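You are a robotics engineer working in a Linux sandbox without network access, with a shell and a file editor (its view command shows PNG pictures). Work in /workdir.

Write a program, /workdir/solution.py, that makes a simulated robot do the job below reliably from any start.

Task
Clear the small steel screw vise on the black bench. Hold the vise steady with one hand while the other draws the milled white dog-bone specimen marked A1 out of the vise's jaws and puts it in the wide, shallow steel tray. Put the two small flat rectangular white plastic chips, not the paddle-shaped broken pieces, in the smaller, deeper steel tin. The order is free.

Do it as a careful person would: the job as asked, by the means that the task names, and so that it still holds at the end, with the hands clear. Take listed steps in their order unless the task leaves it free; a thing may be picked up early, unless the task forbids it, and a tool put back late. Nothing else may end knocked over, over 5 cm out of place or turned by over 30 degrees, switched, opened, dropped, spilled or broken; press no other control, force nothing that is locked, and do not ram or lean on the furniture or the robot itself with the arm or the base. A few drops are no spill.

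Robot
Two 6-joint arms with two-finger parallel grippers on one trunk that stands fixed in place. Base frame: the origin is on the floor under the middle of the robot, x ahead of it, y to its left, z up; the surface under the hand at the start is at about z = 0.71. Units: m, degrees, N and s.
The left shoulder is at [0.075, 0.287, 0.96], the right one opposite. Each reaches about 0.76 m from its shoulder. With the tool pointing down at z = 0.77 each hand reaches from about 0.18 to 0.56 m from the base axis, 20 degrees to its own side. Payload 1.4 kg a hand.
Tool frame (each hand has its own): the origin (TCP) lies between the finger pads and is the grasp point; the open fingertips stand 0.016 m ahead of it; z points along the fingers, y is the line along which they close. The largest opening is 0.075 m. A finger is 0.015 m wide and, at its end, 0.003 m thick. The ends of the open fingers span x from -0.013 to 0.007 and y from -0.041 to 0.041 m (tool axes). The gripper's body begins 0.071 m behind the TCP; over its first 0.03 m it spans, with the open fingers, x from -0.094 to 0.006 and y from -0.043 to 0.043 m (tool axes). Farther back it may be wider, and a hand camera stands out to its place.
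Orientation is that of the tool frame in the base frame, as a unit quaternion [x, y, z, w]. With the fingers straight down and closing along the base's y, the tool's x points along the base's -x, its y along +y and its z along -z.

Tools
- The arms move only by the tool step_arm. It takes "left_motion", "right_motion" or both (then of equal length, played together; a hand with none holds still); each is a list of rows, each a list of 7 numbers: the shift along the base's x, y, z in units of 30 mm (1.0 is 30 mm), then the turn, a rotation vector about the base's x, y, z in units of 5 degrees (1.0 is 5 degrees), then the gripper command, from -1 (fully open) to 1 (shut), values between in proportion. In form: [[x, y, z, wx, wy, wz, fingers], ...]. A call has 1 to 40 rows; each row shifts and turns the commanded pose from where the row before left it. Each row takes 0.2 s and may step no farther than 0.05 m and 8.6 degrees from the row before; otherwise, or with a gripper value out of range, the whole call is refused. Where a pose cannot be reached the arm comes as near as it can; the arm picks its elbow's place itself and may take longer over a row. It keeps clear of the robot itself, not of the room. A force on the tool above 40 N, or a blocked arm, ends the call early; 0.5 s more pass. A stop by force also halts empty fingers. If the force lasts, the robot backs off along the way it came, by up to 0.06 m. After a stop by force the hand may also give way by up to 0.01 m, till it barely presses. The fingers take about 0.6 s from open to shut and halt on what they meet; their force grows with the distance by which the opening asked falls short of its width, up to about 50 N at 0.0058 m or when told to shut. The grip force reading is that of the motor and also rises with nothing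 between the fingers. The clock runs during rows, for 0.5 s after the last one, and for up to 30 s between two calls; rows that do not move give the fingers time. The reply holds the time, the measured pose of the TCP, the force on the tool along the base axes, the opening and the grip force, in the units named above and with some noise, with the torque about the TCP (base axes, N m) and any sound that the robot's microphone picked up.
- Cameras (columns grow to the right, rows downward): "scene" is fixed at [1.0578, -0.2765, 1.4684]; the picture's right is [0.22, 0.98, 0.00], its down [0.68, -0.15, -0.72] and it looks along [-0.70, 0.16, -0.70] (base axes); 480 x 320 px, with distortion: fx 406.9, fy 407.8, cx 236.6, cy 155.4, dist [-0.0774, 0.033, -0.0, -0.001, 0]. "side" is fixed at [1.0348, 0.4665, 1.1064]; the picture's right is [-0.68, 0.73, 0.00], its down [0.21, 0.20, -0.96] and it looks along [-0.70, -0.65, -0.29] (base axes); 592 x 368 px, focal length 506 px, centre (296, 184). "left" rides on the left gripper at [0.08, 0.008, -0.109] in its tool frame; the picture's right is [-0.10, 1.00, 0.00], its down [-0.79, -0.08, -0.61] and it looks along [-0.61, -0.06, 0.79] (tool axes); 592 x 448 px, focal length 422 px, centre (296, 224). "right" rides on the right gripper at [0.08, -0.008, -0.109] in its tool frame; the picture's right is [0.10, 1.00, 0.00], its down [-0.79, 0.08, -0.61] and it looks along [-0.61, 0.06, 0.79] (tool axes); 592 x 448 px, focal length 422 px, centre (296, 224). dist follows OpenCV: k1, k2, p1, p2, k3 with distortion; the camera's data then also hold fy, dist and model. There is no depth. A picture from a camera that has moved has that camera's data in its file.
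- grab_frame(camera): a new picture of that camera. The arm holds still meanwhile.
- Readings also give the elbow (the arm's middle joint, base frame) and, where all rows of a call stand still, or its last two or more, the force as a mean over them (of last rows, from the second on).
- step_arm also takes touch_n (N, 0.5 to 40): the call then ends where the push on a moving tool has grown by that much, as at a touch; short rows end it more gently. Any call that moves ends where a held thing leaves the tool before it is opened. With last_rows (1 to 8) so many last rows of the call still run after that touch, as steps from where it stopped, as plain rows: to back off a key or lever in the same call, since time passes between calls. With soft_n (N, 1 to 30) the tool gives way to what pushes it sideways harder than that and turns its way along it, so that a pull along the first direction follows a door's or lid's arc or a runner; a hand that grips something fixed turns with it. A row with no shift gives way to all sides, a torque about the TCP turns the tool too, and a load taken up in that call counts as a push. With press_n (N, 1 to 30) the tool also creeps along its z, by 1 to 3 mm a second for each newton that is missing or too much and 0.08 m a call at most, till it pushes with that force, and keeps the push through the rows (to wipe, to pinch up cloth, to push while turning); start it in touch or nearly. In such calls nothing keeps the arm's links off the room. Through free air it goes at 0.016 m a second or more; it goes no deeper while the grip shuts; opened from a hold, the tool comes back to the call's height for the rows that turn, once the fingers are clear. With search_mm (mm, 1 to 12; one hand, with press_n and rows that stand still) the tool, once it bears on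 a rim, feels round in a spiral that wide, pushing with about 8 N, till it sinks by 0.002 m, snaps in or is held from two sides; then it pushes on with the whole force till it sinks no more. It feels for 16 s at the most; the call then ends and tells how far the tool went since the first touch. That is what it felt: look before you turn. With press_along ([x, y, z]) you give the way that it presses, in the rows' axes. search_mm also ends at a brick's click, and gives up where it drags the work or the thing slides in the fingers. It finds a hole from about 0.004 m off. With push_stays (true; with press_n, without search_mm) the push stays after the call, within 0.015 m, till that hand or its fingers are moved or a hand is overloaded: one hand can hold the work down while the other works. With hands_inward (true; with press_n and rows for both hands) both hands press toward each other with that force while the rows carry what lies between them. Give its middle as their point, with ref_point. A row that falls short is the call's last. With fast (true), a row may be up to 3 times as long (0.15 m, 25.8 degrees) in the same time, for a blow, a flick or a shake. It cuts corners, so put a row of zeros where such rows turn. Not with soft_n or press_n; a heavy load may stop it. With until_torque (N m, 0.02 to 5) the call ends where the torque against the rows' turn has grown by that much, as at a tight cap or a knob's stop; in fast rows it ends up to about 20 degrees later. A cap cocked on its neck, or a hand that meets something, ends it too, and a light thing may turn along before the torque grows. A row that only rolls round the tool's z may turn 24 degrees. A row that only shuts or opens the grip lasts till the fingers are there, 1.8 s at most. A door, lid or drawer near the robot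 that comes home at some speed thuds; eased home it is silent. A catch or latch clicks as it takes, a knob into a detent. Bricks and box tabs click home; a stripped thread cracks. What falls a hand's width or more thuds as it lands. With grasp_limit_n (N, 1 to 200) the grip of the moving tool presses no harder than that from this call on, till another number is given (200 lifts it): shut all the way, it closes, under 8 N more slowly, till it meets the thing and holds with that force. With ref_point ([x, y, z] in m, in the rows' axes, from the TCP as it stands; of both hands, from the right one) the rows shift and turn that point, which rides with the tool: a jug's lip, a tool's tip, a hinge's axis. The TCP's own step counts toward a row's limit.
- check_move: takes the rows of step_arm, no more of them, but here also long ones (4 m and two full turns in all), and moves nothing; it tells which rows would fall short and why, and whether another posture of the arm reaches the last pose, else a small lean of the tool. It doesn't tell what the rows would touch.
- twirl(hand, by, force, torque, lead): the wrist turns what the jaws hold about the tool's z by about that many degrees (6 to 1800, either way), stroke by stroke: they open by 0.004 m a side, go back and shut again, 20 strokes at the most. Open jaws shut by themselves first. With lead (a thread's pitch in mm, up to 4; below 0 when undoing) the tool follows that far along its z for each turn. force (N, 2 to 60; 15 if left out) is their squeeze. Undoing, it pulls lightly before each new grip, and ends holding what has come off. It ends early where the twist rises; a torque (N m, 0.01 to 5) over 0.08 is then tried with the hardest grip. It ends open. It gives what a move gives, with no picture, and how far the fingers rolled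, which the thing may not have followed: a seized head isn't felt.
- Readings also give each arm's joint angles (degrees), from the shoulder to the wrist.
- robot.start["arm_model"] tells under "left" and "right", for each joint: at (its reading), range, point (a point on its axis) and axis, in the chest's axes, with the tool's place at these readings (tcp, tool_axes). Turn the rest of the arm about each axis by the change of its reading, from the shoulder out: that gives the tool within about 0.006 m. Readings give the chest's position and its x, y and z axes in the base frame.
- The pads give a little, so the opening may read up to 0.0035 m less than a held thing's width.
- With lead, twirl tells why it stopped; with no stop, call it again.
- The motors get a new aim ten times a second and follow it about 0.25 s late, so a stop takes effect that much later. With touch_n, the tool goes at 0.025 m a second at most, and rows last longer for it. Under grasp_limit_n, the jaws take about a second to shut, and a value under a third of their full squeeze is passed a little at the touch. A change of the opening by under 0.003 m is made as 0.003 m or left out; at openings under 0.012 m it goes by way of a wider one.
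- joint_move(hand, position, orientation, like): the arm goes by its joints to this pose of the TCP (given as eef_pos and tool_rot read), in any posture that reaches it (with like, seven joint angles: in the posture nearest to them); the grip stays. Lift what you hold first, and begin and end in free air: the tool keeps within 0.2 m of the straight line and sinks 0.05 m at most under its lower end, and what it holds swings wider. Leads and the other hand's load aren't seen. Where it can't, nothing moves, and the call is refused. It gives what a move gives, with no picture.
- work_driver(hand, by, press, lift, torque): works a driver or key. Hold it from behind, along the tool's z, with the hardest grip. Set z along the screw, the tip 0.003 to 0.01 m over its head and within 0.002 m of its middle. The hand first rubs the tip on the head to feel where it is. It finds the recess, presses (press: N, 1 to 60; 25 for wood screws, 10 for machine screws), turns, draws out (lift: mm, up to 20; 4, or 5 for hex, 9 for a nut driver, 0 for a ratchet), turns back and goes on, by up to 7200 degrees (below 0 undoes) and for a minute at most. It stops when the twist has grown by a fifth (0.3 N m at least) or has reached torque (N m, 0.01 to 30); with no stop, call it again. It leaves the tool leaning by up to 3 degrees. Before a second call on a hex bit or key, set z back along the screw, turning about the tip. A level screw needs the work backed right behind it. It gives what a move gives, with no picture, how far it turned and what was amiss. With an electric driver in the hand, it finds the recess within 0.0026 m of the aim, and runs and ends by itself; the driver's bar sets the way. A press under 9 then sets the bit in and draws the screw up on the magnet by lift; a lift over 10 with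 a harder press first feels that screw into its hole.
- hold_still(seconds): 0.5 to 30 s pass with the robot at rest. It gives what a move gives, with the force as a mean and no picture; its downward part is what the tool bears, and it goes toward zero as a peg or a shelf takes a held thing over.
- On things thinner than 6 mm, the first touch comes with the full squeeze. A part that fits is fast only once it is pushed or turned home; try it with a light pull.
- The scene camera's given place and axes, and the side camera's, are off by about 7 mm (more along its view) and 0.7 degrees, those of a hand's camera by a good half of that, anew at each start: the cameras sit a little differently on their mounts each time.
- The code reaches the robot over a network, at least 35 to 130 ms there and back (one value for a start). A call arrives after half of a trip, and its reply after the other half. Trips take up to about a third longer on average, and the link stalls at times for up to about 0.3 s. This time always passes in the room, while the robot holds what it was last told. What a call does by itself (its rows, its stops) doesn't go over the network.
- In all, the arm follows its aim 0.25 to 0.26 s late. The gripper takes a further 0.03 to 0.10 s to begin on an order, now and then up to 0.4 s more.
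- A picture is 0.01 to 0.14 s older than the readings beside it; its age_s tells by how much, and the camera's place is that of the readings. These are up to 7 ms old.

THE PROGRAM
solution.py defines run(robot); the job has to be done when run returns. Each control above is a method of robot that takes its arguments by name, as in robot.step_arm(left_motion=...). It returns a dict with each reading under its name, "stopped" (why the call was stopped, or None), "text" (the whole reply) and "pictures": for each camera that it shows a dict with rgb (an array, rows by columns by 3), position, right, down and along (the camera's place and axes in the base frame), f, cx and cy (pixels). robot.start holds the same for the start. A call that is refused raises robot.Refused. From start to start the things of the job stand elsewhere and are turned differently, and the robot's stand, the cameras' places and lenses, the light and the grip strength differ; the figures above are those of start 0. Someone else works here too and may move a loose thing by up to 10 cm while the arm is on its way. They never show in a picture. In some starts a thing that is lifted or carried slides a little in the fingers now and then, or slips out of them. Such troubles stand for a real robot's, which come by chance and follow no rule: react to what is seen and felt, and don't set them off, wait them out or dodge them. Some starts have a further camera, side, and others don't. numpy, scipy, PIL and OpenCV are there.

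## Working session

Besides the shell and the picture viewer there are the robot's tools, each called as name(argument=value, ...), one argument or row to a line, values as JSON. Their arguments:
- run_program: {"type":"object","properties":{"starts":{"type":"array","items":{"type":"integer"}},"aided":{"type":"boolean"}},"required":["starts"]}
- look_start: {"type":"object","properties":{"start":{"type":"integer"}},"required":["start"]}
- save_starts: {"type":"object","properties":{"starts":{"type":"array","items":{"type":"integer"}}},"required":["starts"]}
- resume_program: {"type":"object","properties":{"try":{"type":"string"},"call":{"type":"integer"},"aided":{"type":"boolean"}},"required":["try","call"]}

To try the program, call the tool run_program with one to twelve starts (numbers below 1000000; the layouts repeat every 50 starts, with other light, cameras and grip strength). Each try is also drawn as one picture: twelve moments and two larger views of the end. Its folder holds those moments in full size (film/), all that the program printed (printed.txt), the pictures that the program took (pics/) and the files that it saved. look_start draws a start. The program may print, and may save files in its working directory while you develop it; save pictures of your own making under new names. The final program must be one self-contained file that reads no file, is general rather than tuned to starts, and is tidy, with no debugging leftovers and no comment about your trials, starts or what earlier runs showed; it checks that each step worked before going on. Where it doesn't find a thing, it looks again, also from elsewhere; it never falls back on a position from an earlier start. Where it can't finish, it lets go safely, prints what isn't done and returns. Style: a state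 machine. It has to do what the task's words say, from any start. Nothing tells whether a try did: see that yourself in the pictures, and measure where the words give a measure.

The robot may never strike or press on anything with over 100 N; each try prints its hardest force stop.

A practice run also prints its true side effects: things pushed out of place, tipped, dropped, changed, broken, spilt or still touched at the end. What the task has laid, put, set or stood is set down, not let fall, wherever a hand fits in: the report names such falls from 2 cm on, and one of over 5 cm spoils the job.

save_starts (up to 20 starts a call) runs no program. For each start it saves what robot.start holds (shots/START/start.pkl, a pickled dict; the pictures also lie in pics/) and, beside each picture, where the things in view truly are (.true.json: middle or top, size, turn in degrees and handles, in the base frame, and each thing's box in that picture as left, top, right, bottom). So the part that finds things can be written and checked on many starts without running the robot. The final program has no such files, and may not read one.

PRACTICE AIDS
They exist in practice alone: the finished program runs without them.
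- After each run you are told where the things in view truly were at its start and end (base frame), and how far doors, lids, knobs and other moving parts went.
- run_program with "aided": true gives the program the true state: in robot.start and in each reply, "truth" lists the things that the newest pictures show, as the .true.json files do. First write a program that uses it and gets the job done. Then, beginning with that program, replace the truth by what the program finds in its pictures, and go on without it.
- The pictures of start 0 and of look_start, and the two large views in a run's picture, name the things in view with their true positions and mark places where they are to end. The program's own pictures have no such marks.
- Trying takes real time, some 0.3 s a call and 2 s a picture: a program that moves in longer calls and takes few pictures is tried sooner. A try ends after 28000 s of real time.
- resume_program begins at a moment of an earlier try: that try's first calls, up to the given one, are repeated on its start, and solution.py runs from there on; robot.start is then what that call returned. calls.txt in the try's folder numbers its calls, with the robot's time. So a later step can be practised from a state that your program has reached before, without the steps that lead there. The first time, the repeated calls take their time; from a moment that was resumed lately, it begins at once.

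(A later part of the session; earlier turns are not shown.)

```bash
cd /workdir && ls && wc -l src/*.py && ls runs | tail -20
```

```text
pics
runs
shots
solution.py
src
start0
tools
v
  160 src/a_model.py
  105 src/b_shapes.py
  181 src/c_see.py
  321 src/d_world.py
  264 src/e_plan.py
  145 src/f_move.py
  365 src/g_job.py
 1541 total
007_start20
007_start24
007_start25
007_start3
007_start5
007_start8
008_start1
009_start2
010_start0
010_start1
010_start3
010_start4
011_start4
012_start4
013_start4
014_start4
015_start21
015_start23
015_start25
015_start3
```

```bash
cd /workdir && cat src/a_model.py src/b_shapes.py
```

```text
"""Clears the screw vise: the specimen goes into the tray, the two chips into the tin.

The things are found by fitting their outlines to the camera pictures. The same fits feed a
Kalman filter that learns how far each arm truly is from its readings. Grips are chosen by
sampling hand poses against an arm model, and a state machine carries them out and checks them.
Lengths are in metres and angles in radians unless a name or comment says otherwise.
"""
from collections import Counter, namedtuple

import cv2
import numpy as np
from scipy.spatial.transform import Rotation

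BENCH = 0.71
UP = np.array([0.0, 0.0, 1.0])
HANDS = ("left", "right")
SIDE = {"left": 1, "right": -1}
OTHER = {"left": "right", "right": "left"}
DEG = np.pi / 180

Pose = namedtuple("Pose", "p R")


def unit(v):
    return v / np.maximum(np.linalg.norm(v, axis=-1, keepdims=True), 1e-9)


def dot(a, b):
    return (a * b).sum(-1)


def turn(vector):
    """Rotation matrix (or matrices) of a rotation vector."""
    return Rotation.from_rotvec(vector).as_matrix()


def turn_between(start, end):
    """Rotation vector that takes one orientation to another."""
    return Rotation.from_matrix(end @ np.swapaxes(start, -1, -2)).as_rotvec()


def heading(angle):
    return np.stack([np.cos(angle), np.sin(angle), 0 * angle], -1)


def wrap(angle, period=2 * np.pi):
    return (angle + period / 2) % period - period / 2


def shifted(pose, shift):
    return Pose(pose.p + shift, pose.R)


def pick(poses, index):
    return Pose(poses.p[index], poses.R[index])


def to_base(pose, points):
    """Points given in the frame of a pose (or of many poses), in the base frame."""
    return points @ np.swapaxes(pose.R, -1, -2) + pose.p[..., None, :]


# ---------------------------------------------------------------------------------- the robot

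UPPER_ARM, FOREARM, WRIST_LINK = 0.264, np.hypot(0.245, 0.06), 0.074
FOREARM_BEND = np.arctan2(0.06, 0.245)
SHOULDER_OFFSET = 0.02
WRIST_TO_TCP = np.array([0.044, 0.0, 0.1663])
JOINT_LOW = np.array([-140, -80, 14, -85, 6, -113]) * DEG
JOINT_HIGH = np.array([165, 112, 168, 85, 174, 113]) * DEG
FINGERTIP = 0.016
WIDEST = 0.075
CAMERA_PLACE = {hand: np.array([0.08, 0.008 * side, -0.109]) for hand, side in SIDE.items()}
CAMERA_AIM = unit(np.array([-0.385, 0.0, 0.923]))

# Spheres (x, y, z, radius in the tool frame) that cover one shut finger, and the rest of a hand.
FINGER = np.array([(x, r, z, r) for z, r, row in (
    (0.014, 0.002, (0.004, -0.004)), (0.007, 0.003, (0.003, -0.004, -0.011)),
    (-0.002, 0.0045, (0.002, -0.009, -0.019)), (-0.014, 0.0065, (0.0, -0.015, -0.029)),
    (-0.028, 0.009, (-0.002, -0.022, -0.042)), (-0.046, 0.012, (-0.005, -0.03, -0.052)),
    (-0.054, 0.012, (-0.08,))) for x in row])
PALM = np.array([(x, y, -0.068, 0.014) for x in (-0.008, -0.032, -0.056, -0.08)
                 for y in (-0.029, 0.0, 0.029)])
HOUSING = np.array([(-0.082, 0, -0.095, 0.017), (0.087, 0, -0.118, 0.021)]
                   + [(-0.044, 0, z, 0.031) for z in (-0.095, -0.12, -0.145, -0.17, -0.19)]
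                   + [(x, 0, -0.118, 0.007) for x in (0.0, 0.02, 0.04, 0.06)])
FINGER_COUNT = 2 * len(FINGER)
ABOVE_PADS = np.flatnonzero(np.tile(FINGER[:, 2], 2) < -0.01)


def shoulder(hand):
    return np.array([0.06, 0.3 * SIDE[hand], 0.96])


def forward(hand, q):
    """Tool pose at joint angles q, with the elbow, the two wrist points and the wrist's axis."""
    side = SIDE[hand]
    swing, lift, bend, pitch, yaw, roll = np.moveaxis(q, -1, 0)[..., None]
    out = heading(-side * swing[..., 0])
    across = np.cross(UP, out)

    def in_plane(angle):
        return out * np.sin(angle) + UP * np.cos(angle)

    elbow = shoulder(hand) + SHOULDER_OFFSET * out + UPPER_ARM * in_plane(lift)
    first = elbow + FOREARM * in_plane(lift + bend - FOREARM_BEND)
    link = in_plane(lift + bend + pitch)
    second = first + WRIST_LINK * link
    axis = np.cross(link, across)
    z = link * np.sin(yaw) - side * across * np.cos(yaw)
    y = np.cross(axis, z) * np.cos(roll) - side * axis * np.sin(roll)
    R = np.stack([np.cross(y, z), y, z], -1)
    return Pose(second + R @ WRIST_TO_TCP, R), (elbow, first, second, axis)


def inverse(hand, pose):
    """Joint angles for a tool pose, and how much reach is to spare (below 0: not reachable)."""
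    side = SIDE[hand]
    wrist = pose.p - pose.R @ WRIST_TO_TCP - shoulder(hand)
    swing = np.arctan2(wrist[..., 1], wrist[..., 0])
    out = heading(swing)
    across = np.cross(UP, out)
    x, y, z = np.moveaxis(pose.R, -1, 0)
    link = unit(z - across * dot(z, across)[..., None])
    axis = np.cross(link, across)
    first = wrist - SHOULDER_OFFSET * out - WRIST_LINK * link
    span = np.linalg.norm(first, axis=-1)

    def corner(a, b, opposite):
        return np.arccos(np.clip((a * a + b * b - opposite ** 2) / (2 * a * b), -1, 1))

    lift = np.arctan2(dot(first, out), first[..., 2]) - corner(UPPER_ARM, span, FOREARM)
    bend = np.pi - corner(UPPER_ARM, FOREARM, span) + FOREARM_BEND
    pitch = wrap(np.arctan2(dot(link, out), link[..., 2]) - lift - bend)
    yaw = np.pi / 2 + side * np.arcsin(np.clip(dot(z, across), -1, 1))
    roll = -side * np.arctan2(dot(y, axis), -dot(x, axis))
    q = np.stack([-side * swing, lift, bend, pitch, yaw, roll], -1)
    slack = np.minimum(q - JOINT_LOW, JOINT_HIGH - q)[..., [0, 1, 3, 4, 5]].min(-1)
    return q, np.minimum(UPPER_ARM + FOREARM - span, 0.2 * slack)


def arm_spheres(hand, pose, opening):
    """Centres and radii of the spheres that cover fingers, hand and forearm, in that order."""
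    local = np.vstack([FINGER, FINGER * [1, -1, 1, 1], PALM, HOUSING])
    spread = np.sign(local[:, 1:2]) * (np.arange(len(local)) < FINGER_COUNT)[:, None] * [0, 0.5, 0]
    centres = to_base(pose, local[:, :3] + spread * np.asarray(opening)[..., None, None])
    elbow, first, second, axis = forward(hand, inverse(hand, pose)[0])[1]
    links = [second + 0.062 * axis, 0.6 * first + 0.4 * second + 0.05 * axis]
    links += [first + (elbow - first) * share for share in np.linspace(0, 1, 6)]
    radii = np.r_[local[:, 3], 0.036, 0.035, [0.043] * 6]
    return np.concatenate([centres, np.stack(links, -2)], -2), radii


def tool_turn(yaw, tilt, lean):
    """Fingers down and closing along y, turned by yaw, with the closing line raised by lean and
    the fingers swung about it by tilt, away from the hand's camera."""
    angles = np.stack([yaw, lean, -tilt], -1)
    return Rotation.from_euler("ZXY", angles).as_matrix() @ np.diag([-1.0, 1.0, -1.0])


# --------------------------------------------------------------------------------- the things
# Shapes are written in millimetres, in the thing's own frame, with the origin on the bench.

def rectangle(x0, x1, y0, y1, z):
    return np.array([(x0, y0, z), (x1, y0, z), (x1, y1, z), (x0, y1, z)], float)


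def rounded(length, width, radius, z, middle=(0, 0)):
    corners = []
    for quarter, (sx, sy) in enumerate([(1, 1), (-1, 1), (-1, -1), (1, -1)]):
        centre = [middle[0] + sx * (length / 2 - radius), middle[1] + sy * (width / 2 - radius), z]
        corners += list(centre + radius * heading(np.pi / 2 * (quarter + np.linspace(0, 1, 5))))
    return np.array(corners)


def sides(corners, leave_out=()):
    """The sides of a level, anticlockwise outline as (start, end, outward)."""
    return [(a, b, unit(np.cross(b - a, UP)))
            for i, (a, b) in enumerate(zip(corners, np.roll(corners, -1, 0)))
            if i not in leave_out and np.linalg.norm(b - a) > 1]


class Shape:
    """Samples along the outline of a thing's bright faces, and boxes that cover its body."""

    def __init__(self, outline, boxes, spacing, period=np.pi, upright=False):
        samples = []
        for number, (start, end, outward) in enumerate(outline):
            count = max(1, round(np.linalg.norm(end - start) / spacing))
            for share in 0.5 + 0.9 * ((np.arange(count) + 0.5) / count - 0.5):
                samples.append([*(start + share * (end - start)) / 1000, *unit(end - start),
                                *outward, number])
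        self.points, self.along, self.outward, side = np.split(np.array(samples), [3, 6, 9], 1)
        self.side = side[:, 0].astype(int)
        bounds = np.array(boxes, float).reshape(-1, 3, 2) / 1000
        self.box_middle, self.box_half = bounds.mean(2), np.diff(bounds)[..., 0] / 2
        self.radius = np.linalg.norm(self.points[:, :2], axis=1).max()
        self.period, self.upright = period, upright


def container(length, width, radius, height, spacing):
    x, y = length / 2, width / 2
    walls = [(-x, x, y - 7, y), (-x, x, -y, 7 - y), (x - 7, x, -y, y), (-x, 7 - x, -y, y)]
    return Shape(sides(rounded(length, width, radius, height)),
                 [(*wall, 0, height) for wall in walls], spacing)


def dog_bone(middle_height=None):
    """The specimen lying flat or, with the height of its middle given, standing on edge."""
    half = [(10, 2.2), (14.5, 3.1), (19, 5.6), (22.5, 10), (50, 10)]
    half = [(-x, y) for x, y in half[::-1]] + half
    corners = np.array([(x, -y, 0) for x, y in half] + [(-x, y, 0) for x, y in half], float)
    if middle_height is None:
        return Shape(sides(corners + 3 * UP), [(-50, 50, -10, 10, 0, 3)], 3.5)
    outline = []
    for start, end, (x, y, _) in sides(corners):
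        # Seen from +y, the upper outline is that of the far face and the lower that of the near.
        ends = [np.array([a, -np.sign(y), middle_height + b]) for a, b, _ in (start, end)]
        outline.append((*ends, np.array([x, -y, y])))
    return Shape(outline, [(-50, 50, -1, 1, middle_height - 10, middle_height + 10)], 3.5,
                 upright=True)


VISE = Shape(
    sides(rectangle(-8.8, 37, -53.8, 54.7, 14.7))                    # base plate
    + sides(rectangle(-6.7, 8.6, -16.8, 22.7, 42.7), [1])            # block
    + sides(rectangle(9, 36.9, -8.6, 1.5, 42.7), [3])                # fixed jaw
    + sides(rectangle(9, 36.9, 5.6, 24.7, 42.7), [3])                # moving jaw
    + sides(rectangle(7.2, 36.9, 46.2, 54.8, 44.7))                  # screw bracket
    + sides(rounded(24.8, 24.8, 12.4, 43.6, (21.2, -30))),           # post
    [(-8.8, 37, -54, 54.7, 0, 14.7), (-6.7, 9, -17, 23, 14, 42.7), (9, 37, -9, 24.7, 14, 42.7),
     (7.2, 37, 46.2, 54.8, 14, 44.7), (-37, -7, -10.5, 15.5, 17, 43), (10, 32.5, -41, -19, 14, 43.6),
     (18, 26, 24, 64, 26, 34), (16, 28, 64, 72, 24, 36), (11, 33, 72, 88, 19, 41)],
    4, period=2 * np.pi)
TRAY = container(200, 129, 12.7, 35, 6)
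TIN = container(119.5, 89.5, 10.7, 50, 4.5)
CHIP = Shape(sides(rectangle(-15, 15, -9, 9, 4)), [(-15, 15, -9, 9, 0, 4)], 3)
STANDING, CLAMPED, LYING = dog_bone(10.8), dog_bone(30), dog_bone()
SHAPES = {"tin": [TIN], "tray": [TRAY], "vise": [VISE], "specimen": [STANDING, LYING, CLAMPED],
          "chip": [CHIP]}


def on_bench(place):
    """The pose of a thing whose place is (x, y, yaw)."""
    return Pose(place[..., :3] * [1, 1, 0] + BENCH * UP, turn(place[..., 2:3] * UP))


class Thing(namedtuple("Thing", "shape pose")):
    def local(self, points):
        return (points - self.pose.p) @ self.pose.R

    def distance(self, points):
        """Signed distance of points from the thing's body."""
        gap = np.abs(self.local(points)[..., None, :] - self.shape.box_middle) - self.shape.box_half
        return (np.linalg.norm(np.maximum(gap, 0), axis=-1) + np.minimum(gap.max(-1), 0)).min(-1)

    def hides(self, points, eye):
        """Which points the thing hides from an eye."""
        start = self.local(points)[:, None] - self.shape.box_middle
        way = unit(self.local(eye) - self.local(points))[:, None] + 1e-9
        a, b = (self.shape.box_half - start) / way, (-self.shape.box_half - start) / way
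        enter, leave = np.minimum(a, b).max(2), np.maximum(a, b).min(2)
        return (leave > np.maximum(enter + 0.001, 0.006)).any(1)
```

```bash
cd /workdir && cat src/c_see.py src/d_world.py
```

```text
# ------------------------------------------------------------------------------------- seeing

WORK_AREA = np.array([[0.26, -0.60], [0.88, 0.56]])
GRID_STEP = 0.006
GRID = np.stack(np.broadcast_arrays(np.arange(*WORK_AREA[:, 0], GRID_STEP)[:, None],
                                    np.arange(*WORK_AREA[:, 1], GRID_STEP), BENCH), -1)
CELL = 0.0015
DIRECTIONS = 24


class View:
    """One picture, with the camera's given pose and the arms' readings at the time."""

    def __init__(self, name, picture, joints, openings):
        self.name, self.joints, self.openings = name, joints, openings
        self.given = Pose(np.array(picture["position"], float), np.array(
            [picture["right"], picture["down"], picture["along"]], float).T)
        self.f = picture["f"]
        self.K = np.array([[self.f, 0, picture["cx"]],
                           [0, picture.get("fy") or self.f, picture["cy"]], [0, 0, 1.0]])
        gray = np.asarray(picture["rgb"], np.float32).mean(2)
        self.gray = cv2.GaussianBlur(gray, (0, 0), 0.6)
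        if picture.get("dist") is not None:
            lens = cv2.initUndistortRectifyMap(self.K, np.array(picture["dist"], float), None,
                                               self.K, gray.shape[::-1], cv2.CV_32FC1)
            self.gray = cv2.remap(self.gray, *lens, cv2.INTER_LINEAR, borderMode=cv2.BORDER_REPLICATE)
        self.free = np.zeros(gray.shape, np.uint8)
        self.free[2:-2, 2:-2] = 1

    def project(self, camera, points):
        rays = (points - camera.p[..., None, :]) @ camera.R @ self.K.T
        return rays[..., :2] / np.maximum(rays[..., 2:], 1e-3)

    def cover(self, camera, centres, radii):
        """Marks what lies behind a convex cluster of spheres as hidden."""
        depth = (centres - camera.p) @ camera.R[:, 2]
        ahead = depth > radii + 0.01
        if ahead.any():
            ring = heading(np.arange(10) * np.pi / 5) @ camera.R.T
            rim = centres[ahead, None] + (radii[ahead, None, None] + 0.0015) * ring
            pixels = np.clip(self.project(camera, rim.reshape(-1, 3)), -5000, 5000)
            cv2.fillConvexPoly(self.free, cv2.convexHull(pixels.astype(np.int32)), 0)

    def shows(self, pixels):
        limit = np.array(self.free.shape[::-1]) - 1
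        column, row = np.clip(np.round(pixels), 0, limit).astype(int).T
        return self.free[row, column] > 0

    def brightness(self, pixels):
        return cv2.remap(self.gray, pixels[None].astype(np.float32), None, cv2.INTER_LINEAR,
                         borderMode=cv2.BORDER_REPLICATE)[0]

    def outline(self, camera, points, along, outward):
        """Pixels of outline samples, and the outline's outward normals in the picture."""
        pixels = self.project(camera, points)
        normals = unit(self.project(camera, points + 1e-3 * along) - pixels)[:, ::-1] * [1, -1]
        away = dot(self.project(camera, points + 1e-3 * outward) - pixels, normals)
        return pixels, normals * np.where(away < 0, -1, 1)[:, None]

    def edges(self, pixels, normals, reach):
        """Offset (px) of the nearest clear fall in brightness along each normal, and if there is one."""
        steps = np.arange(-reach - 1, reach + 1.01, 0.5)
        profile = 0
        for aside in (-1, 0, 1):
            at = (pixels + aside * normals[:, ::-1] * [1, -1])[:, None] + steps[:, None] * normals[:, None]
            profile = profile + cv2.remap(self.gray, at.astype(np.float32), None, cv2.INTER_LINEAR,
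                                          borderMode=cv2.BORDER_REPLICATE) / 3
        fall = profile[:, :-2] - profile[:, 2:]
        before, here, after = fall[:, :-2], fall[:, 1:-1], fall[:, 2:]
        contrast = here / (profile[:, 2:-2] + 60) * (here >= before) * (here >= after)
        steps = steps[2:-2]
        best = (np.minimum(contrast, 0.15) * np.exp(-0.7 * (steps / reach) ** 2)).argmax(1)
        a, b, c, strength = (v[np.arange(len(best)), best] for v in (before, here, after, contrast))
        fine = np.clip(0.5 * (a - c) / np.minimum(a - 2 * b + c, -1e-3), -0.5, 0.5)
        return steps[best] + 0.5 * fine, strength > 0.04

    def edge_maps(self, camera, height, corner, size, slack):
        """For each direction, how strongly brightness falls that way on a level plane, cell by cell."""
        to_picture = self.K @ camera.R.T @ np.c_[[CELL, 0, 0], [0, CELL, 0],
                                                 np.r_[corner, BENCH + height] - camera.p]
        flags = cv2.INTER_LINEAR | cv2.WARP_INVERSE_MAP
        plane = cv2.warpPerspective(self.gray, to_picture, size, flags=flags)
        free = cv2.warpPerspective(cv2.erode(self.free, np.ones((5, 5))), to_picture, size, flags=flags)
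        coarse = max(1.0, 1.2 * (camera.p[2] - BENCH) / self.f / CELL)
        gx, gy = (cv2.Sobel(plane, cv2.CV_32F, *order) / -8 for order in ((1, 0), (0, 1)))
        fall = np.hypot(gx, gy) + 1e-3
        weight = np.clip(coarse * fall / (plane + 60) / 0.08 - 0.25, 0, 1) * free
        gx, gy = gx / fall, gy / fall
        spread = np.ones((2 * slack + 1,) * 2, np.uint8)
        return [cv2.dilate((np.clip(8 * (gx * x + gy * y) - 6.9, 0, 1) * weight * 100).astype(np.uint8), spread)
                for x, y, _ in heading(np.arange(DIRECTIONS) * 2 * np.pi / DIRECTIONS).tolist()]

    def search(self, camera, shape, count):
        """The places (x, y, yaw) where the picture is most like a shape's level edges."""
        rows, columns = np.nonzero(self.free[::16, ::16])
        rays = np.c_[16 * columns, 16 * rows, np.ones(len(rows))] @ np.linalg.inv(self.K).T @ camera.R.T
        rays = rays[unit(rays)[:, 2] < -0.25]
        ground = (camera.p + rays * (BENCH - camera.p[2]) / rays[:, 2:])[:, :2]
        low = np.maximum(ground.min(0, initial=9), WORK_AREA[0])
        nx, ny = ((np.minimum(ground.max(0, initial=-9), WORK_AREA[1]) - low) / CELL).astype(int)
        if min(nx, ny) < 10:
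            return []
        level = np.flatnonzero(np.abs(shape.along[:, 2]) < 0.1)
        level = level[::len(level) // 70 + 1]
        points = shape.points[level]
        facing = np.arctan2(shape.outward[level, 1], shape.outward[level, 0])
        pad, slack = int(shape.radius / CELL) + 2, 1 if shape.radius < 0.06 else 2
        heights = np.round(points[:, 2] / 0.005).astype(int)
        maps = {h: self.edge_maps(camera, points[heights == h, 2].mean(), low - pad * CELL,
                                  (int(nx + 2 * pad), int(ny + 2 * pad)), slack) for h in set(heights)}
        period = 2 * np.pi if shape.upright else shape.period
        step = min(2.5 * slack * CELL / shape.radius, 10 * DEG)
        best, best_yaw = np.zeros((ny, nx), np.uint16), np.zeros((ny, nx))
        for yaw in np.linspace(0, period, round(period / step), endpoint=False):
            cells = np.round(points @ turn(yaw * UP).T / CELL).astype(int) + pad
            ways = np.round((facing + yaw) * DIRECTIONS / 2 / np.pi).astype(int) % DIRECTIONS
            total = np.zeros((ny, nx), np.uint16)
            for (i, j, _), h, way in zip(cells, heights, ways):
                total += maps[h][way][j:j + ny, i:i + nx]
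            best_yaw[total > best] = yaw
            np.maximum(best, total, out=best)
        score = cv2.GaussianBlur(best.astype(np.float32), (0, 0), 0.7) / 100 / len(level)
        places = []
        while len(places) < count and score.max() > 0.25:
            j, i = np.unravel_index(score.argmax(), score.shape)
            places.append(np.r_[low + CELL * np.array([i, j]), best_yaw[j, i]])
            cv2.circle(score, (int(i), int(j)), 6, 0, -1)
        return places


class Filter:
    """A Gaussian estimate over named groups of unknowns."""

    def __init__(self):
        self.names, self.mean, self.cov = np.zeros(0, object), np.zeros(0), np.zeros((0, 0))

    def index(self, *names):
        return np.concatenate([np.flatnonzero(self.names == name) for name in names])

    def __getitem__(self, name):
        return self.mean[self.index(name)]

    def drop(self, name):
        keep = self.names != name
        self.names, self.mean, self.cov = self.names[keep], self.mean[keep], self.cov[np.ix_(keep, keep)]

    def reset(self, name, sigma, mean=0.0):
        self.drop(name)
        self.names = np.r_[self.names, np.array([name] * len(sigma), object)]
        self.mean = np.r_[self.mean, mean + np.zeros(len(sigma))]
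        self.cov = np.pad(self.cov, (0, len(sigma)))
        self.loosen(name, sigma)

    def loosen(self, name, sigma):
        i = self.index(name)
        self.cov[i, i] += np.square(sigma)

    def accept(self, index, mean, cov):
        """Takes over a new estimate of some unknowns; the others follow by their correlation."""
        old = self.cov[np.ix_(index, index)]
        gain = np.linalg.solve(old, self.cov[index]).T
        self.mean = self.mean + gain @ (mean - self.mean[index])
        self.cov = self.cov + gain @ (cov - old) @ gain.T

    def replace(self, name, by, period, noise):
        """Puts a new sighting in the place of the old one. Tells whether the two agreed."""
        old, new, agreed = self.index(name)[:3], self.index(by)[:3], False
        if len(old):
            H = np.eye(len(self.mean))[new] - np.eye(len(self.mean))[old]
            gap = H @ self.mean
            gap[2] = wrap(gap[2], period)
            spread = H @ self.cov @ H.T + np.diag(np.square(noise))
            agreed = gap @ np.linalg.solve(spread, gap) < 20
            if agreed:
                gain = np.linalg.solve(spread, H @ self.cov).T
                self.mean, self.cov = self.mean - gain @ gap, self.cov - gain @ spread @ gain.T
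        self.drop(name)
        self.names[self.names == by] = name
        return agreed


JOINT_SIGMA = np.array([1.5, 1.5, 1.5, 3.5, 3.5, 4.5]) * DEG
MOUNT_SIGMA = np.array([0.0023, 0.0023, 0.005] + [0.3 * DEG] * 3)
STAND_SIGMA = np.array([0.005, 0.005, 0.01] + [0.55 * DEG] * 3)
WOBBLE_SIGMA = np.array([0.0015] * 3 + [0.3 * DEG] * 3)



class Fit(namedtuple("Fit", "shape mean cov shown matched strain")):
    """An outline laid on a picture: the estimate, its samples' fate, and how far it strained the prior."""

    @property
    def place(self):
        return self.mean[-4:-1]

    @property
    def score(self):
        return self.matched.sum() / self.shown.sum()


def finger_outline(opening):
    """The two fingers' outline against a light ground, in the tool's frame."""
    inner = np.array([(6, -0.4, 16), (-5.5, -0.4, 16), (-18, -0.4, 2.5), (-36.5, -0.4, -25)])
    outer = np.array([(6, 1.1, 15), (6, 6.2, -13), (6, 11, -25)])
    one = Shape([(a, b, [0, into, 0]) for line, into in ((inner, 1), (outer, -1))
                 for a, b in zip(line, line[1:])], [], 3)
    parts = (one.points + [0, opening / 2, 0], one.along, one.outward)
    return [np.vstack([part, part * [1, -1, 1]]) for part in parts]


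def nudged(pose, twist):
    """A pose shifted and turned along its own axes."""
    return Pose(pose.p + (pose.R @ twist[..., :3, None])[..., 0], pose.R @ turn(twist[..., 3:]))


def seen_from(frame, pose):
    """A pose given in the frame of another."""
    back = np.swapaxes(frame.R, -1, -2)
    return Pose((back @ (pose.p - frame.p)[..., None])[..., 0], back @ pose.R)


def adjust(view, camera, outline, prior, prior_cov, reaches):
    """Fits unknowns so that outline samples fall on the picture's edges.

    camera(values) is the camera's pose in the outline's frame. The last unknown is how far (px)
    bright edges bloom outward. Returns the estimate, its covariance and which samples matched.
    """
    mean, stiffness = prior, np.linalg.inv(prior_cov)
    probes = np.vstack([np.zeros(len(mean)), 1e-5 * np.eye(len(mean))])
    for reach in reaches:
        cameras = camera(mean + probes)
        pixels, normals = view.outline(pick(cameras, 0), *outline)
        offset, found = view.edges(pixels, normals, reach)
        J = dot(view.project(cameras, outline[0])[1:] - pixels, normals).T / 1e-5
        J[:, -1] = 1
        offset, change = offset - mean[-1], np.zeros(len(mean))
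        for scale in np.maximum(reach * np.array([1.0, 0.5, 0.35]), 0.7):
            weight = found / (1 + ((offset - J @ change) / scale) ** 2) ** 2
            weight = weight / (0.7 * scale) ** 2 * min(1.0, 40 / len(offset))
            cov = np.linalg.inv(stiffness + J.T * weight @ J)
            change = cov @ (J.T @ (weight * offset) + stiffness @ (prior - mean))
        mean = mean + change
    return mean, cov, found & (np.abs(offset - J @ change) < 0.45 * reach)


class World:
    """What the pictures have told about the things, the cameras' mounts and the joints' errors."""

    def __init__(self, cameras):
        self.filter = Filter()
        self.shapes = {}
        self.chip_count = 0
        self.last_seen = {}
        self.bare = np.zeros(GRID.shape[:2], np.uint8)
        for name in cameras:
            self.filter.reset(name, MOUNT_SIGMA if name in HANDS else STAND_SIGMA)
        for hand in HANDS:
            self.filter.reset(hand + " joints", JOINT_SIGMA)

    def joint_error(self, hand):
        return self.filter[hand + " joints"]

    def thing(self, name):
        return Thing(self.shapes[name], on_bench(self.filter[name]))

    def things(self, *but):
        return [self.thing(name) for name in self.shapes if name not in but]

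    def fixtures(self, *but):
        """The things that are tall enough to hide others."""
        return self.things("specimen", *self.chips(), *but)

    def chips(self):
        return [name for name, shape in self.shapes.items() if shape is CHIP]

    def forget(self, name):
        self.shapes.pop(name, None)
        self.filter.drop(name)

    def unknowns(self, view):
        """Where the filter keeps what a view's camera pose depends on."""
        more = ("wobble", view.name + " joints") if view.name in HANDS else ()
        return self.filter.index(view.name, *more)

    def camera(self, view, values=None):
        if values is None:
            values = self.filter.mean[self.unknowns(view)]
        pose = view.given
        if view.name in HANDS:
            joints = view.joints[view.name]
            read = forward(view.name, joints)[0]
            true = nudged(forward(view.name, joints + values[..., 12:18])[0], values[..., 6:12])
            pose = Pose(true.p + true.R @ ((pose.p - read.p) @ read.R), true.R @ read.R.T @ pose.R)
        return nudged(pose, values[..., :6])

    def begin(self, view):
        """Prepares for a new picture: fresh wobble, and the arms are masked out."""
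        self.filter.reset("wobble", WOBBLE_SIGMA)
        if view.name in HANDS:
            self.filter.loosen(view.name + " joints", 0.05 * JOINT_SIGMA)
        camera = self.camera(view)
        for hand in HANDS:
            pose = forward(hand, view.joints[hand] + self.joint_error(hand))[0]
            centres, radii = arm_spheres(hand, pose, view.openings[hand])
            ends = np.cumsum([len(FINGER), len(FINGER), len(PALM), len(HOUSING), 3])
            parts = np.split(np.arange(len(radii)), ends)
            for part in parts[:3] if hand == view.name else parts:
                view.cover(camera, centres[part], radii[part])

    def prior(self, index, sigma, mean):
        """The estimate of some unknowns, followed by further, independent ones."""
        cov = np.diag(np.r_[np.zeros(len(index)), np.square(sigma)])
        cov[:len(index), :len(index)] = self.filter.cov[np.ix_(index, index)]
        return np.r_[self.filter.mean[index], mean], cov

    def unhidden(self, view, points, things):
        camera = self.camera(view)
        shown = view.shows(view.project(camera, points))
        for thing in things:
            shown &= ~thing.hides(points, camera.p)
        return shown

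    def visible(self, view, thing, name):
        """A thing's outline as it faces the camera, and which of its samples nothing hides."""
        shape, camera = thing.shape, self.camera(view)
        facing = [1, -1 if shape.upright and thing.local(camera.p)[1] < 0 else 1, 1]
        outline = [part * facing for part in (shape.points, shape.along, shape.outward)]
        points = to_base(thing.pose, outline[0])
        return outline, self.unhidden(view, points, [thing] * (shape is VISE) + self.fixtures(name))

    def fit(self, view, name, shape, place):
        """Fits a shape's outline near a place, together with the camera's pose."""
        thing, index = Thing(shape, on_bench(place)), self.unknowns(view)
        outline, shown = self.visible(view, thing, name)
        if shown.mean() < 0.3:
            return None
        scale = view.f / np.linalg.norm(thing.pose.p - self.camera(view).p) / 1000
        bloom = max(0.4, scale * (shape is CHIP))
        prior, prior_cov = self.prior(index, [0.03, 0.03, 0.3, bloom], np.r_[place, 0.3])
        reaches = np.maximum(scale * np.array([5, 3.5, 2.5, 1.5, 1.2]) * max(1, shape.radius / 0.06), 2)
        reaches = np.r_[reaches, max(2, 1.2 * scale)]

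        def camera(values):
            return seen_from(on_bench(values[..., -4:-1]), self.camera(view, values))

        mean, cov, hits = adjust(view, camera, [part[shown] for part in outline], prior, prior_cov, reaches)
        matched = np.zeros(len(shown), bool)
        matched[shown] = hits
        strain = (mean - prior) @ np.linalg.solve(prior_cov, mean - prior)
        return Fit(shape, mean, cov, shown, matched, strain)

    def keep(self, view, name, fit):
        """Takes a fit into the estimate. Tells whether the thing stood where it was expected."""
        self.filter.reset("sighting", [0.03, 0.03, 0.3], fit.place)
        index = np.r_[self.unknowns(view), self.filter.index("sighting")]
        self.filter.accept(index, fit.mean[:-1], fit.cov[:-1, :-1])
        self.shapes[name] = fit.shape
        self.last_seen[name.split()[0]] = on_bench(fit.place).p
        noise = [0.001, 0.001, 0.0006 / fit.shape.radius]
        return self.filter.replace(name, "sighting", fit.shape.period, noise)

    def calibrate(self, view):
        """Finds how a hand's camera sits on its mount from the outline of the fingers."""
        mount = seen_from(forward(view.name, view.joints[view.name])[0], view.given)
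        index = self.filter.index(view.name)
        prior, prior_cov = self.prior(index, [0.2], [0.0])
        outline = finger_outline(view.openings[view.name])
        fits = [adjust(view, lambda values: nudged(mount, values[..., :6]), outline, prior, prior_cov,
                       np.r_[first, 10, 7, 5, 3, 3]) for first in ([30, 20, 14], [20, 14], [])]
        mean, cov, matched = max(fits, key=lambda fit: fit[2].sum())
        if matched.reshape(2, -1).mean(1).min() < 0.6:
            return False
        self.filter.accept(index, mean[:6], cov[:6, :6] + 0.01 * prior_cov[:6, :6])
        return True

    def is_chip(self, view, fit):
        """A chip is a blank, bright rectangle of the right size with dark bench along every side."""
        camera, pose = self.camera(view, fit.mean), on_bench(fit.place)

        def brightness(points):
            points = to_base(pose, points)
            return view.brightness(view.project(camera, points)), self.unhidden(view, points, self.fixtures())

        face, shown = brightness(np.array([(x, y, 4) for x in range(-12, 13, 2) for y in range(-6, 7, 2)]) / 1000)
        if shown.mean() < 0.7:
            return False
        face = face[shown]
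        facing = CHIP.outward @ pose.R.T @ (camera.p - pose.p) > 0
        around, shown = brightness(CHIP.points + 0.003 * CHIP.outward - 0.004 * facing[:, None] * UP)
        dark = around < 0.6 * np.median(face)
        bloom = fit.mean[-1] * np.linalg.norm(camera.p - pose.p) / view.f
        return (min(dark[CHIP.side == side].mean() for side in range(4)) > 0.3 and dark.mean() > 0.6
                and min((dark | ~shown)[CHIP.side == side].mean() for side in range(4)) > 0.7
                and dark[shown].mean() > 0.88 and np.percentile(face, 3) > 0.85 * np.median(face)
                and -0.0005 < bloom < 0.0012)

    def is_specimen(self, view, fit):
        """Both tabs and the neck must show; a standing one must be seen from the side."""
        thing = Thing(fit.shape, on_bench(fit.place))
        part = np.digitize(fit.shape.points[:, 0], [-0.0225, 0.0225])
        if min(fit.matched[part == i].mean() for i in range(3)) < 0.3:
            return False
        if fit.shape is CLAMPED and not ("vise" in self.shapes and self.thing("vise").distance(
                to_base(thing.pose, CLAMPED.points)).min() < 0.002):
            return False
        return not fit.shape.upright or abs(unit(thing.local(self.camera(view).p))[1]) > 0.25

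    def convinces(self, view, name, fit, expected):
        """Whether a fit is the thing. Less is asked where the thing was expected."""
        if fit is None or fit.strain > 20:
            return False
        least = 0.58 if fit.shape.upright else 0.75 if fit.shape in (CHIP, LYING) else 0.85
        if expected:
            return fit.score > least - 0.1 and fit.matched.sum() > 15
        if view.name not in HANDS:
            least = 0.68
        if fit.score < least or fit.shown.mean() < (0.7 if fit.shape is CHIP else 0.6):
            return False
        if name == "specimen":
            return self.is_specimen(view, fit)
        if any(np.linalg.norm(self.filter[other][:2] - fit.place[:2]) < room
               for other, room in (("tray", 0.08), ("tin", 0.045), ("vise", 0.02))
               if other != name and other in self.shapes):
            return False
        return fit.shape is not CHIP or self.is_chip(view, fit)

    def follow(self, view, name):
        """Looks for a known thing where it is expected."""
        place = self.filter[name]
        fit = self.fit(view, name, self.shapes[name], place)
        if self.convinces(view, name, fit, True) and np.linalg.norm((fit.place - place)[:2]) < 0.012:
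            self.keep(view, name, fit)
            return True
        return False

    def discover(self, view, name):
        """Searches the whole picture for a thing; gives the convincing fits, best first."""
        count = 10 if name in ("chip", "specimen") else 3
        fits = [self.fit(view, name, shape, place) for shape in SHAPES[name]
                for place in view.search(self.camera(view), shape, count)]
        return sorted((fit for fit in fits if self.convinces(view, name, fit, False)),
                      key=lambda fit: 0.01 * fit.strain - fit.matched.mean())

    def in_plain_view(self, view, name):
        thing, camera = self.thing(name), self.camera(view)
        sight = camera.p - thing.pose.p
        return (np.linalg.norm(sight) < 0.42 and unit(sight)[2] > 0.45
                and self.visible(view, thing, name)[1].mean() > (0.6 if name == "vise" else 0.85))

    def covers(self, view, points):
        """Which points of the bench a picture shows well enough to find a small thing there."""
        camera = self.camera(view)
        sight = camera.p - points
        good = (np.linalg.norm(sight, axis=1) < 0.42) & (unit(sight)[:, 2] > 0.6)
        for shift in 0.03 * heading(np.arange(4) * np.pi / 2):
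            good &= view.shows(view.project(camera, points + shift))
        return good

    def note_bare(self, view):
        """Notes where a picture shows the dark bench with nothing on it."""
        camera, points = self.camera(view), GRID.reshape(-1, 3)
        pixels = view.project(camera, points)
        shown = view.shows(pixels) & (unit(camera.p - points)[:, 2] > 0.6)
        dark = view.brightness(pixels) < 0.55 * np.percentile(view.gray, 99.5)
        self.bare.flat[shown] = dark[shown]

    def room(self, points):
        """How far the bench is known to be bare all round points."""
        room = cv2.distanceTransform(np.pad(self.bare, 1), cv2.DIST_L2, 5) * GRID_STEP
        cells = np.round((points[..., :2] - WORK_AREA[0]) / GRID_STEP).astype(int) + 1
        return room[tuple(np.moveaxis(np.clip(cells, 0, np.array(room.shape) - 1), -1, 0))]

    def observe(self, view, wanted):
        """Updates the wanted things from a picture; gives the names of those that it shows."""
        self.begin(view)
        seen = set()
        for name in [name for name in ("tray", "vise", "tin", "specimen") if name in wanted]:
            if name in self.shapes and self.follow(view, name):
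                seen.add(name)
                continue
            for fit in self.discover(view, name)[:1]:
                self.keep(view, name, fit)
                seen.add(name)
        for name in [name for name in self.shapes if name not in seen]:
            if (name in wanted or name in self.chips() and "chip" in wanted) and view.name in HANDS:
                if self.follow(view, name):
                    seen.add(name)
                elif self.in_plain_view(view, name):
                    self.forget(name)
        for place in [fit.place for fit in self.discover(view, "chip")] if "chip" in wanted else []:
            near = [name for name in self.chips() if np.linalg.norm((self.filter[name] - place)[:2]) < 0.017]
            self.chip_count += not near
            name = (near + [f"chip {self.chip_count}"])[0]
            fit = self.fit(view, name, CHIP, place)
            if fit and name not in seen:
                self.keep(view, name, fit)
                seen.add(name)
        if view.name in HANDS:
            self.note_bare(view)
        return seen
```

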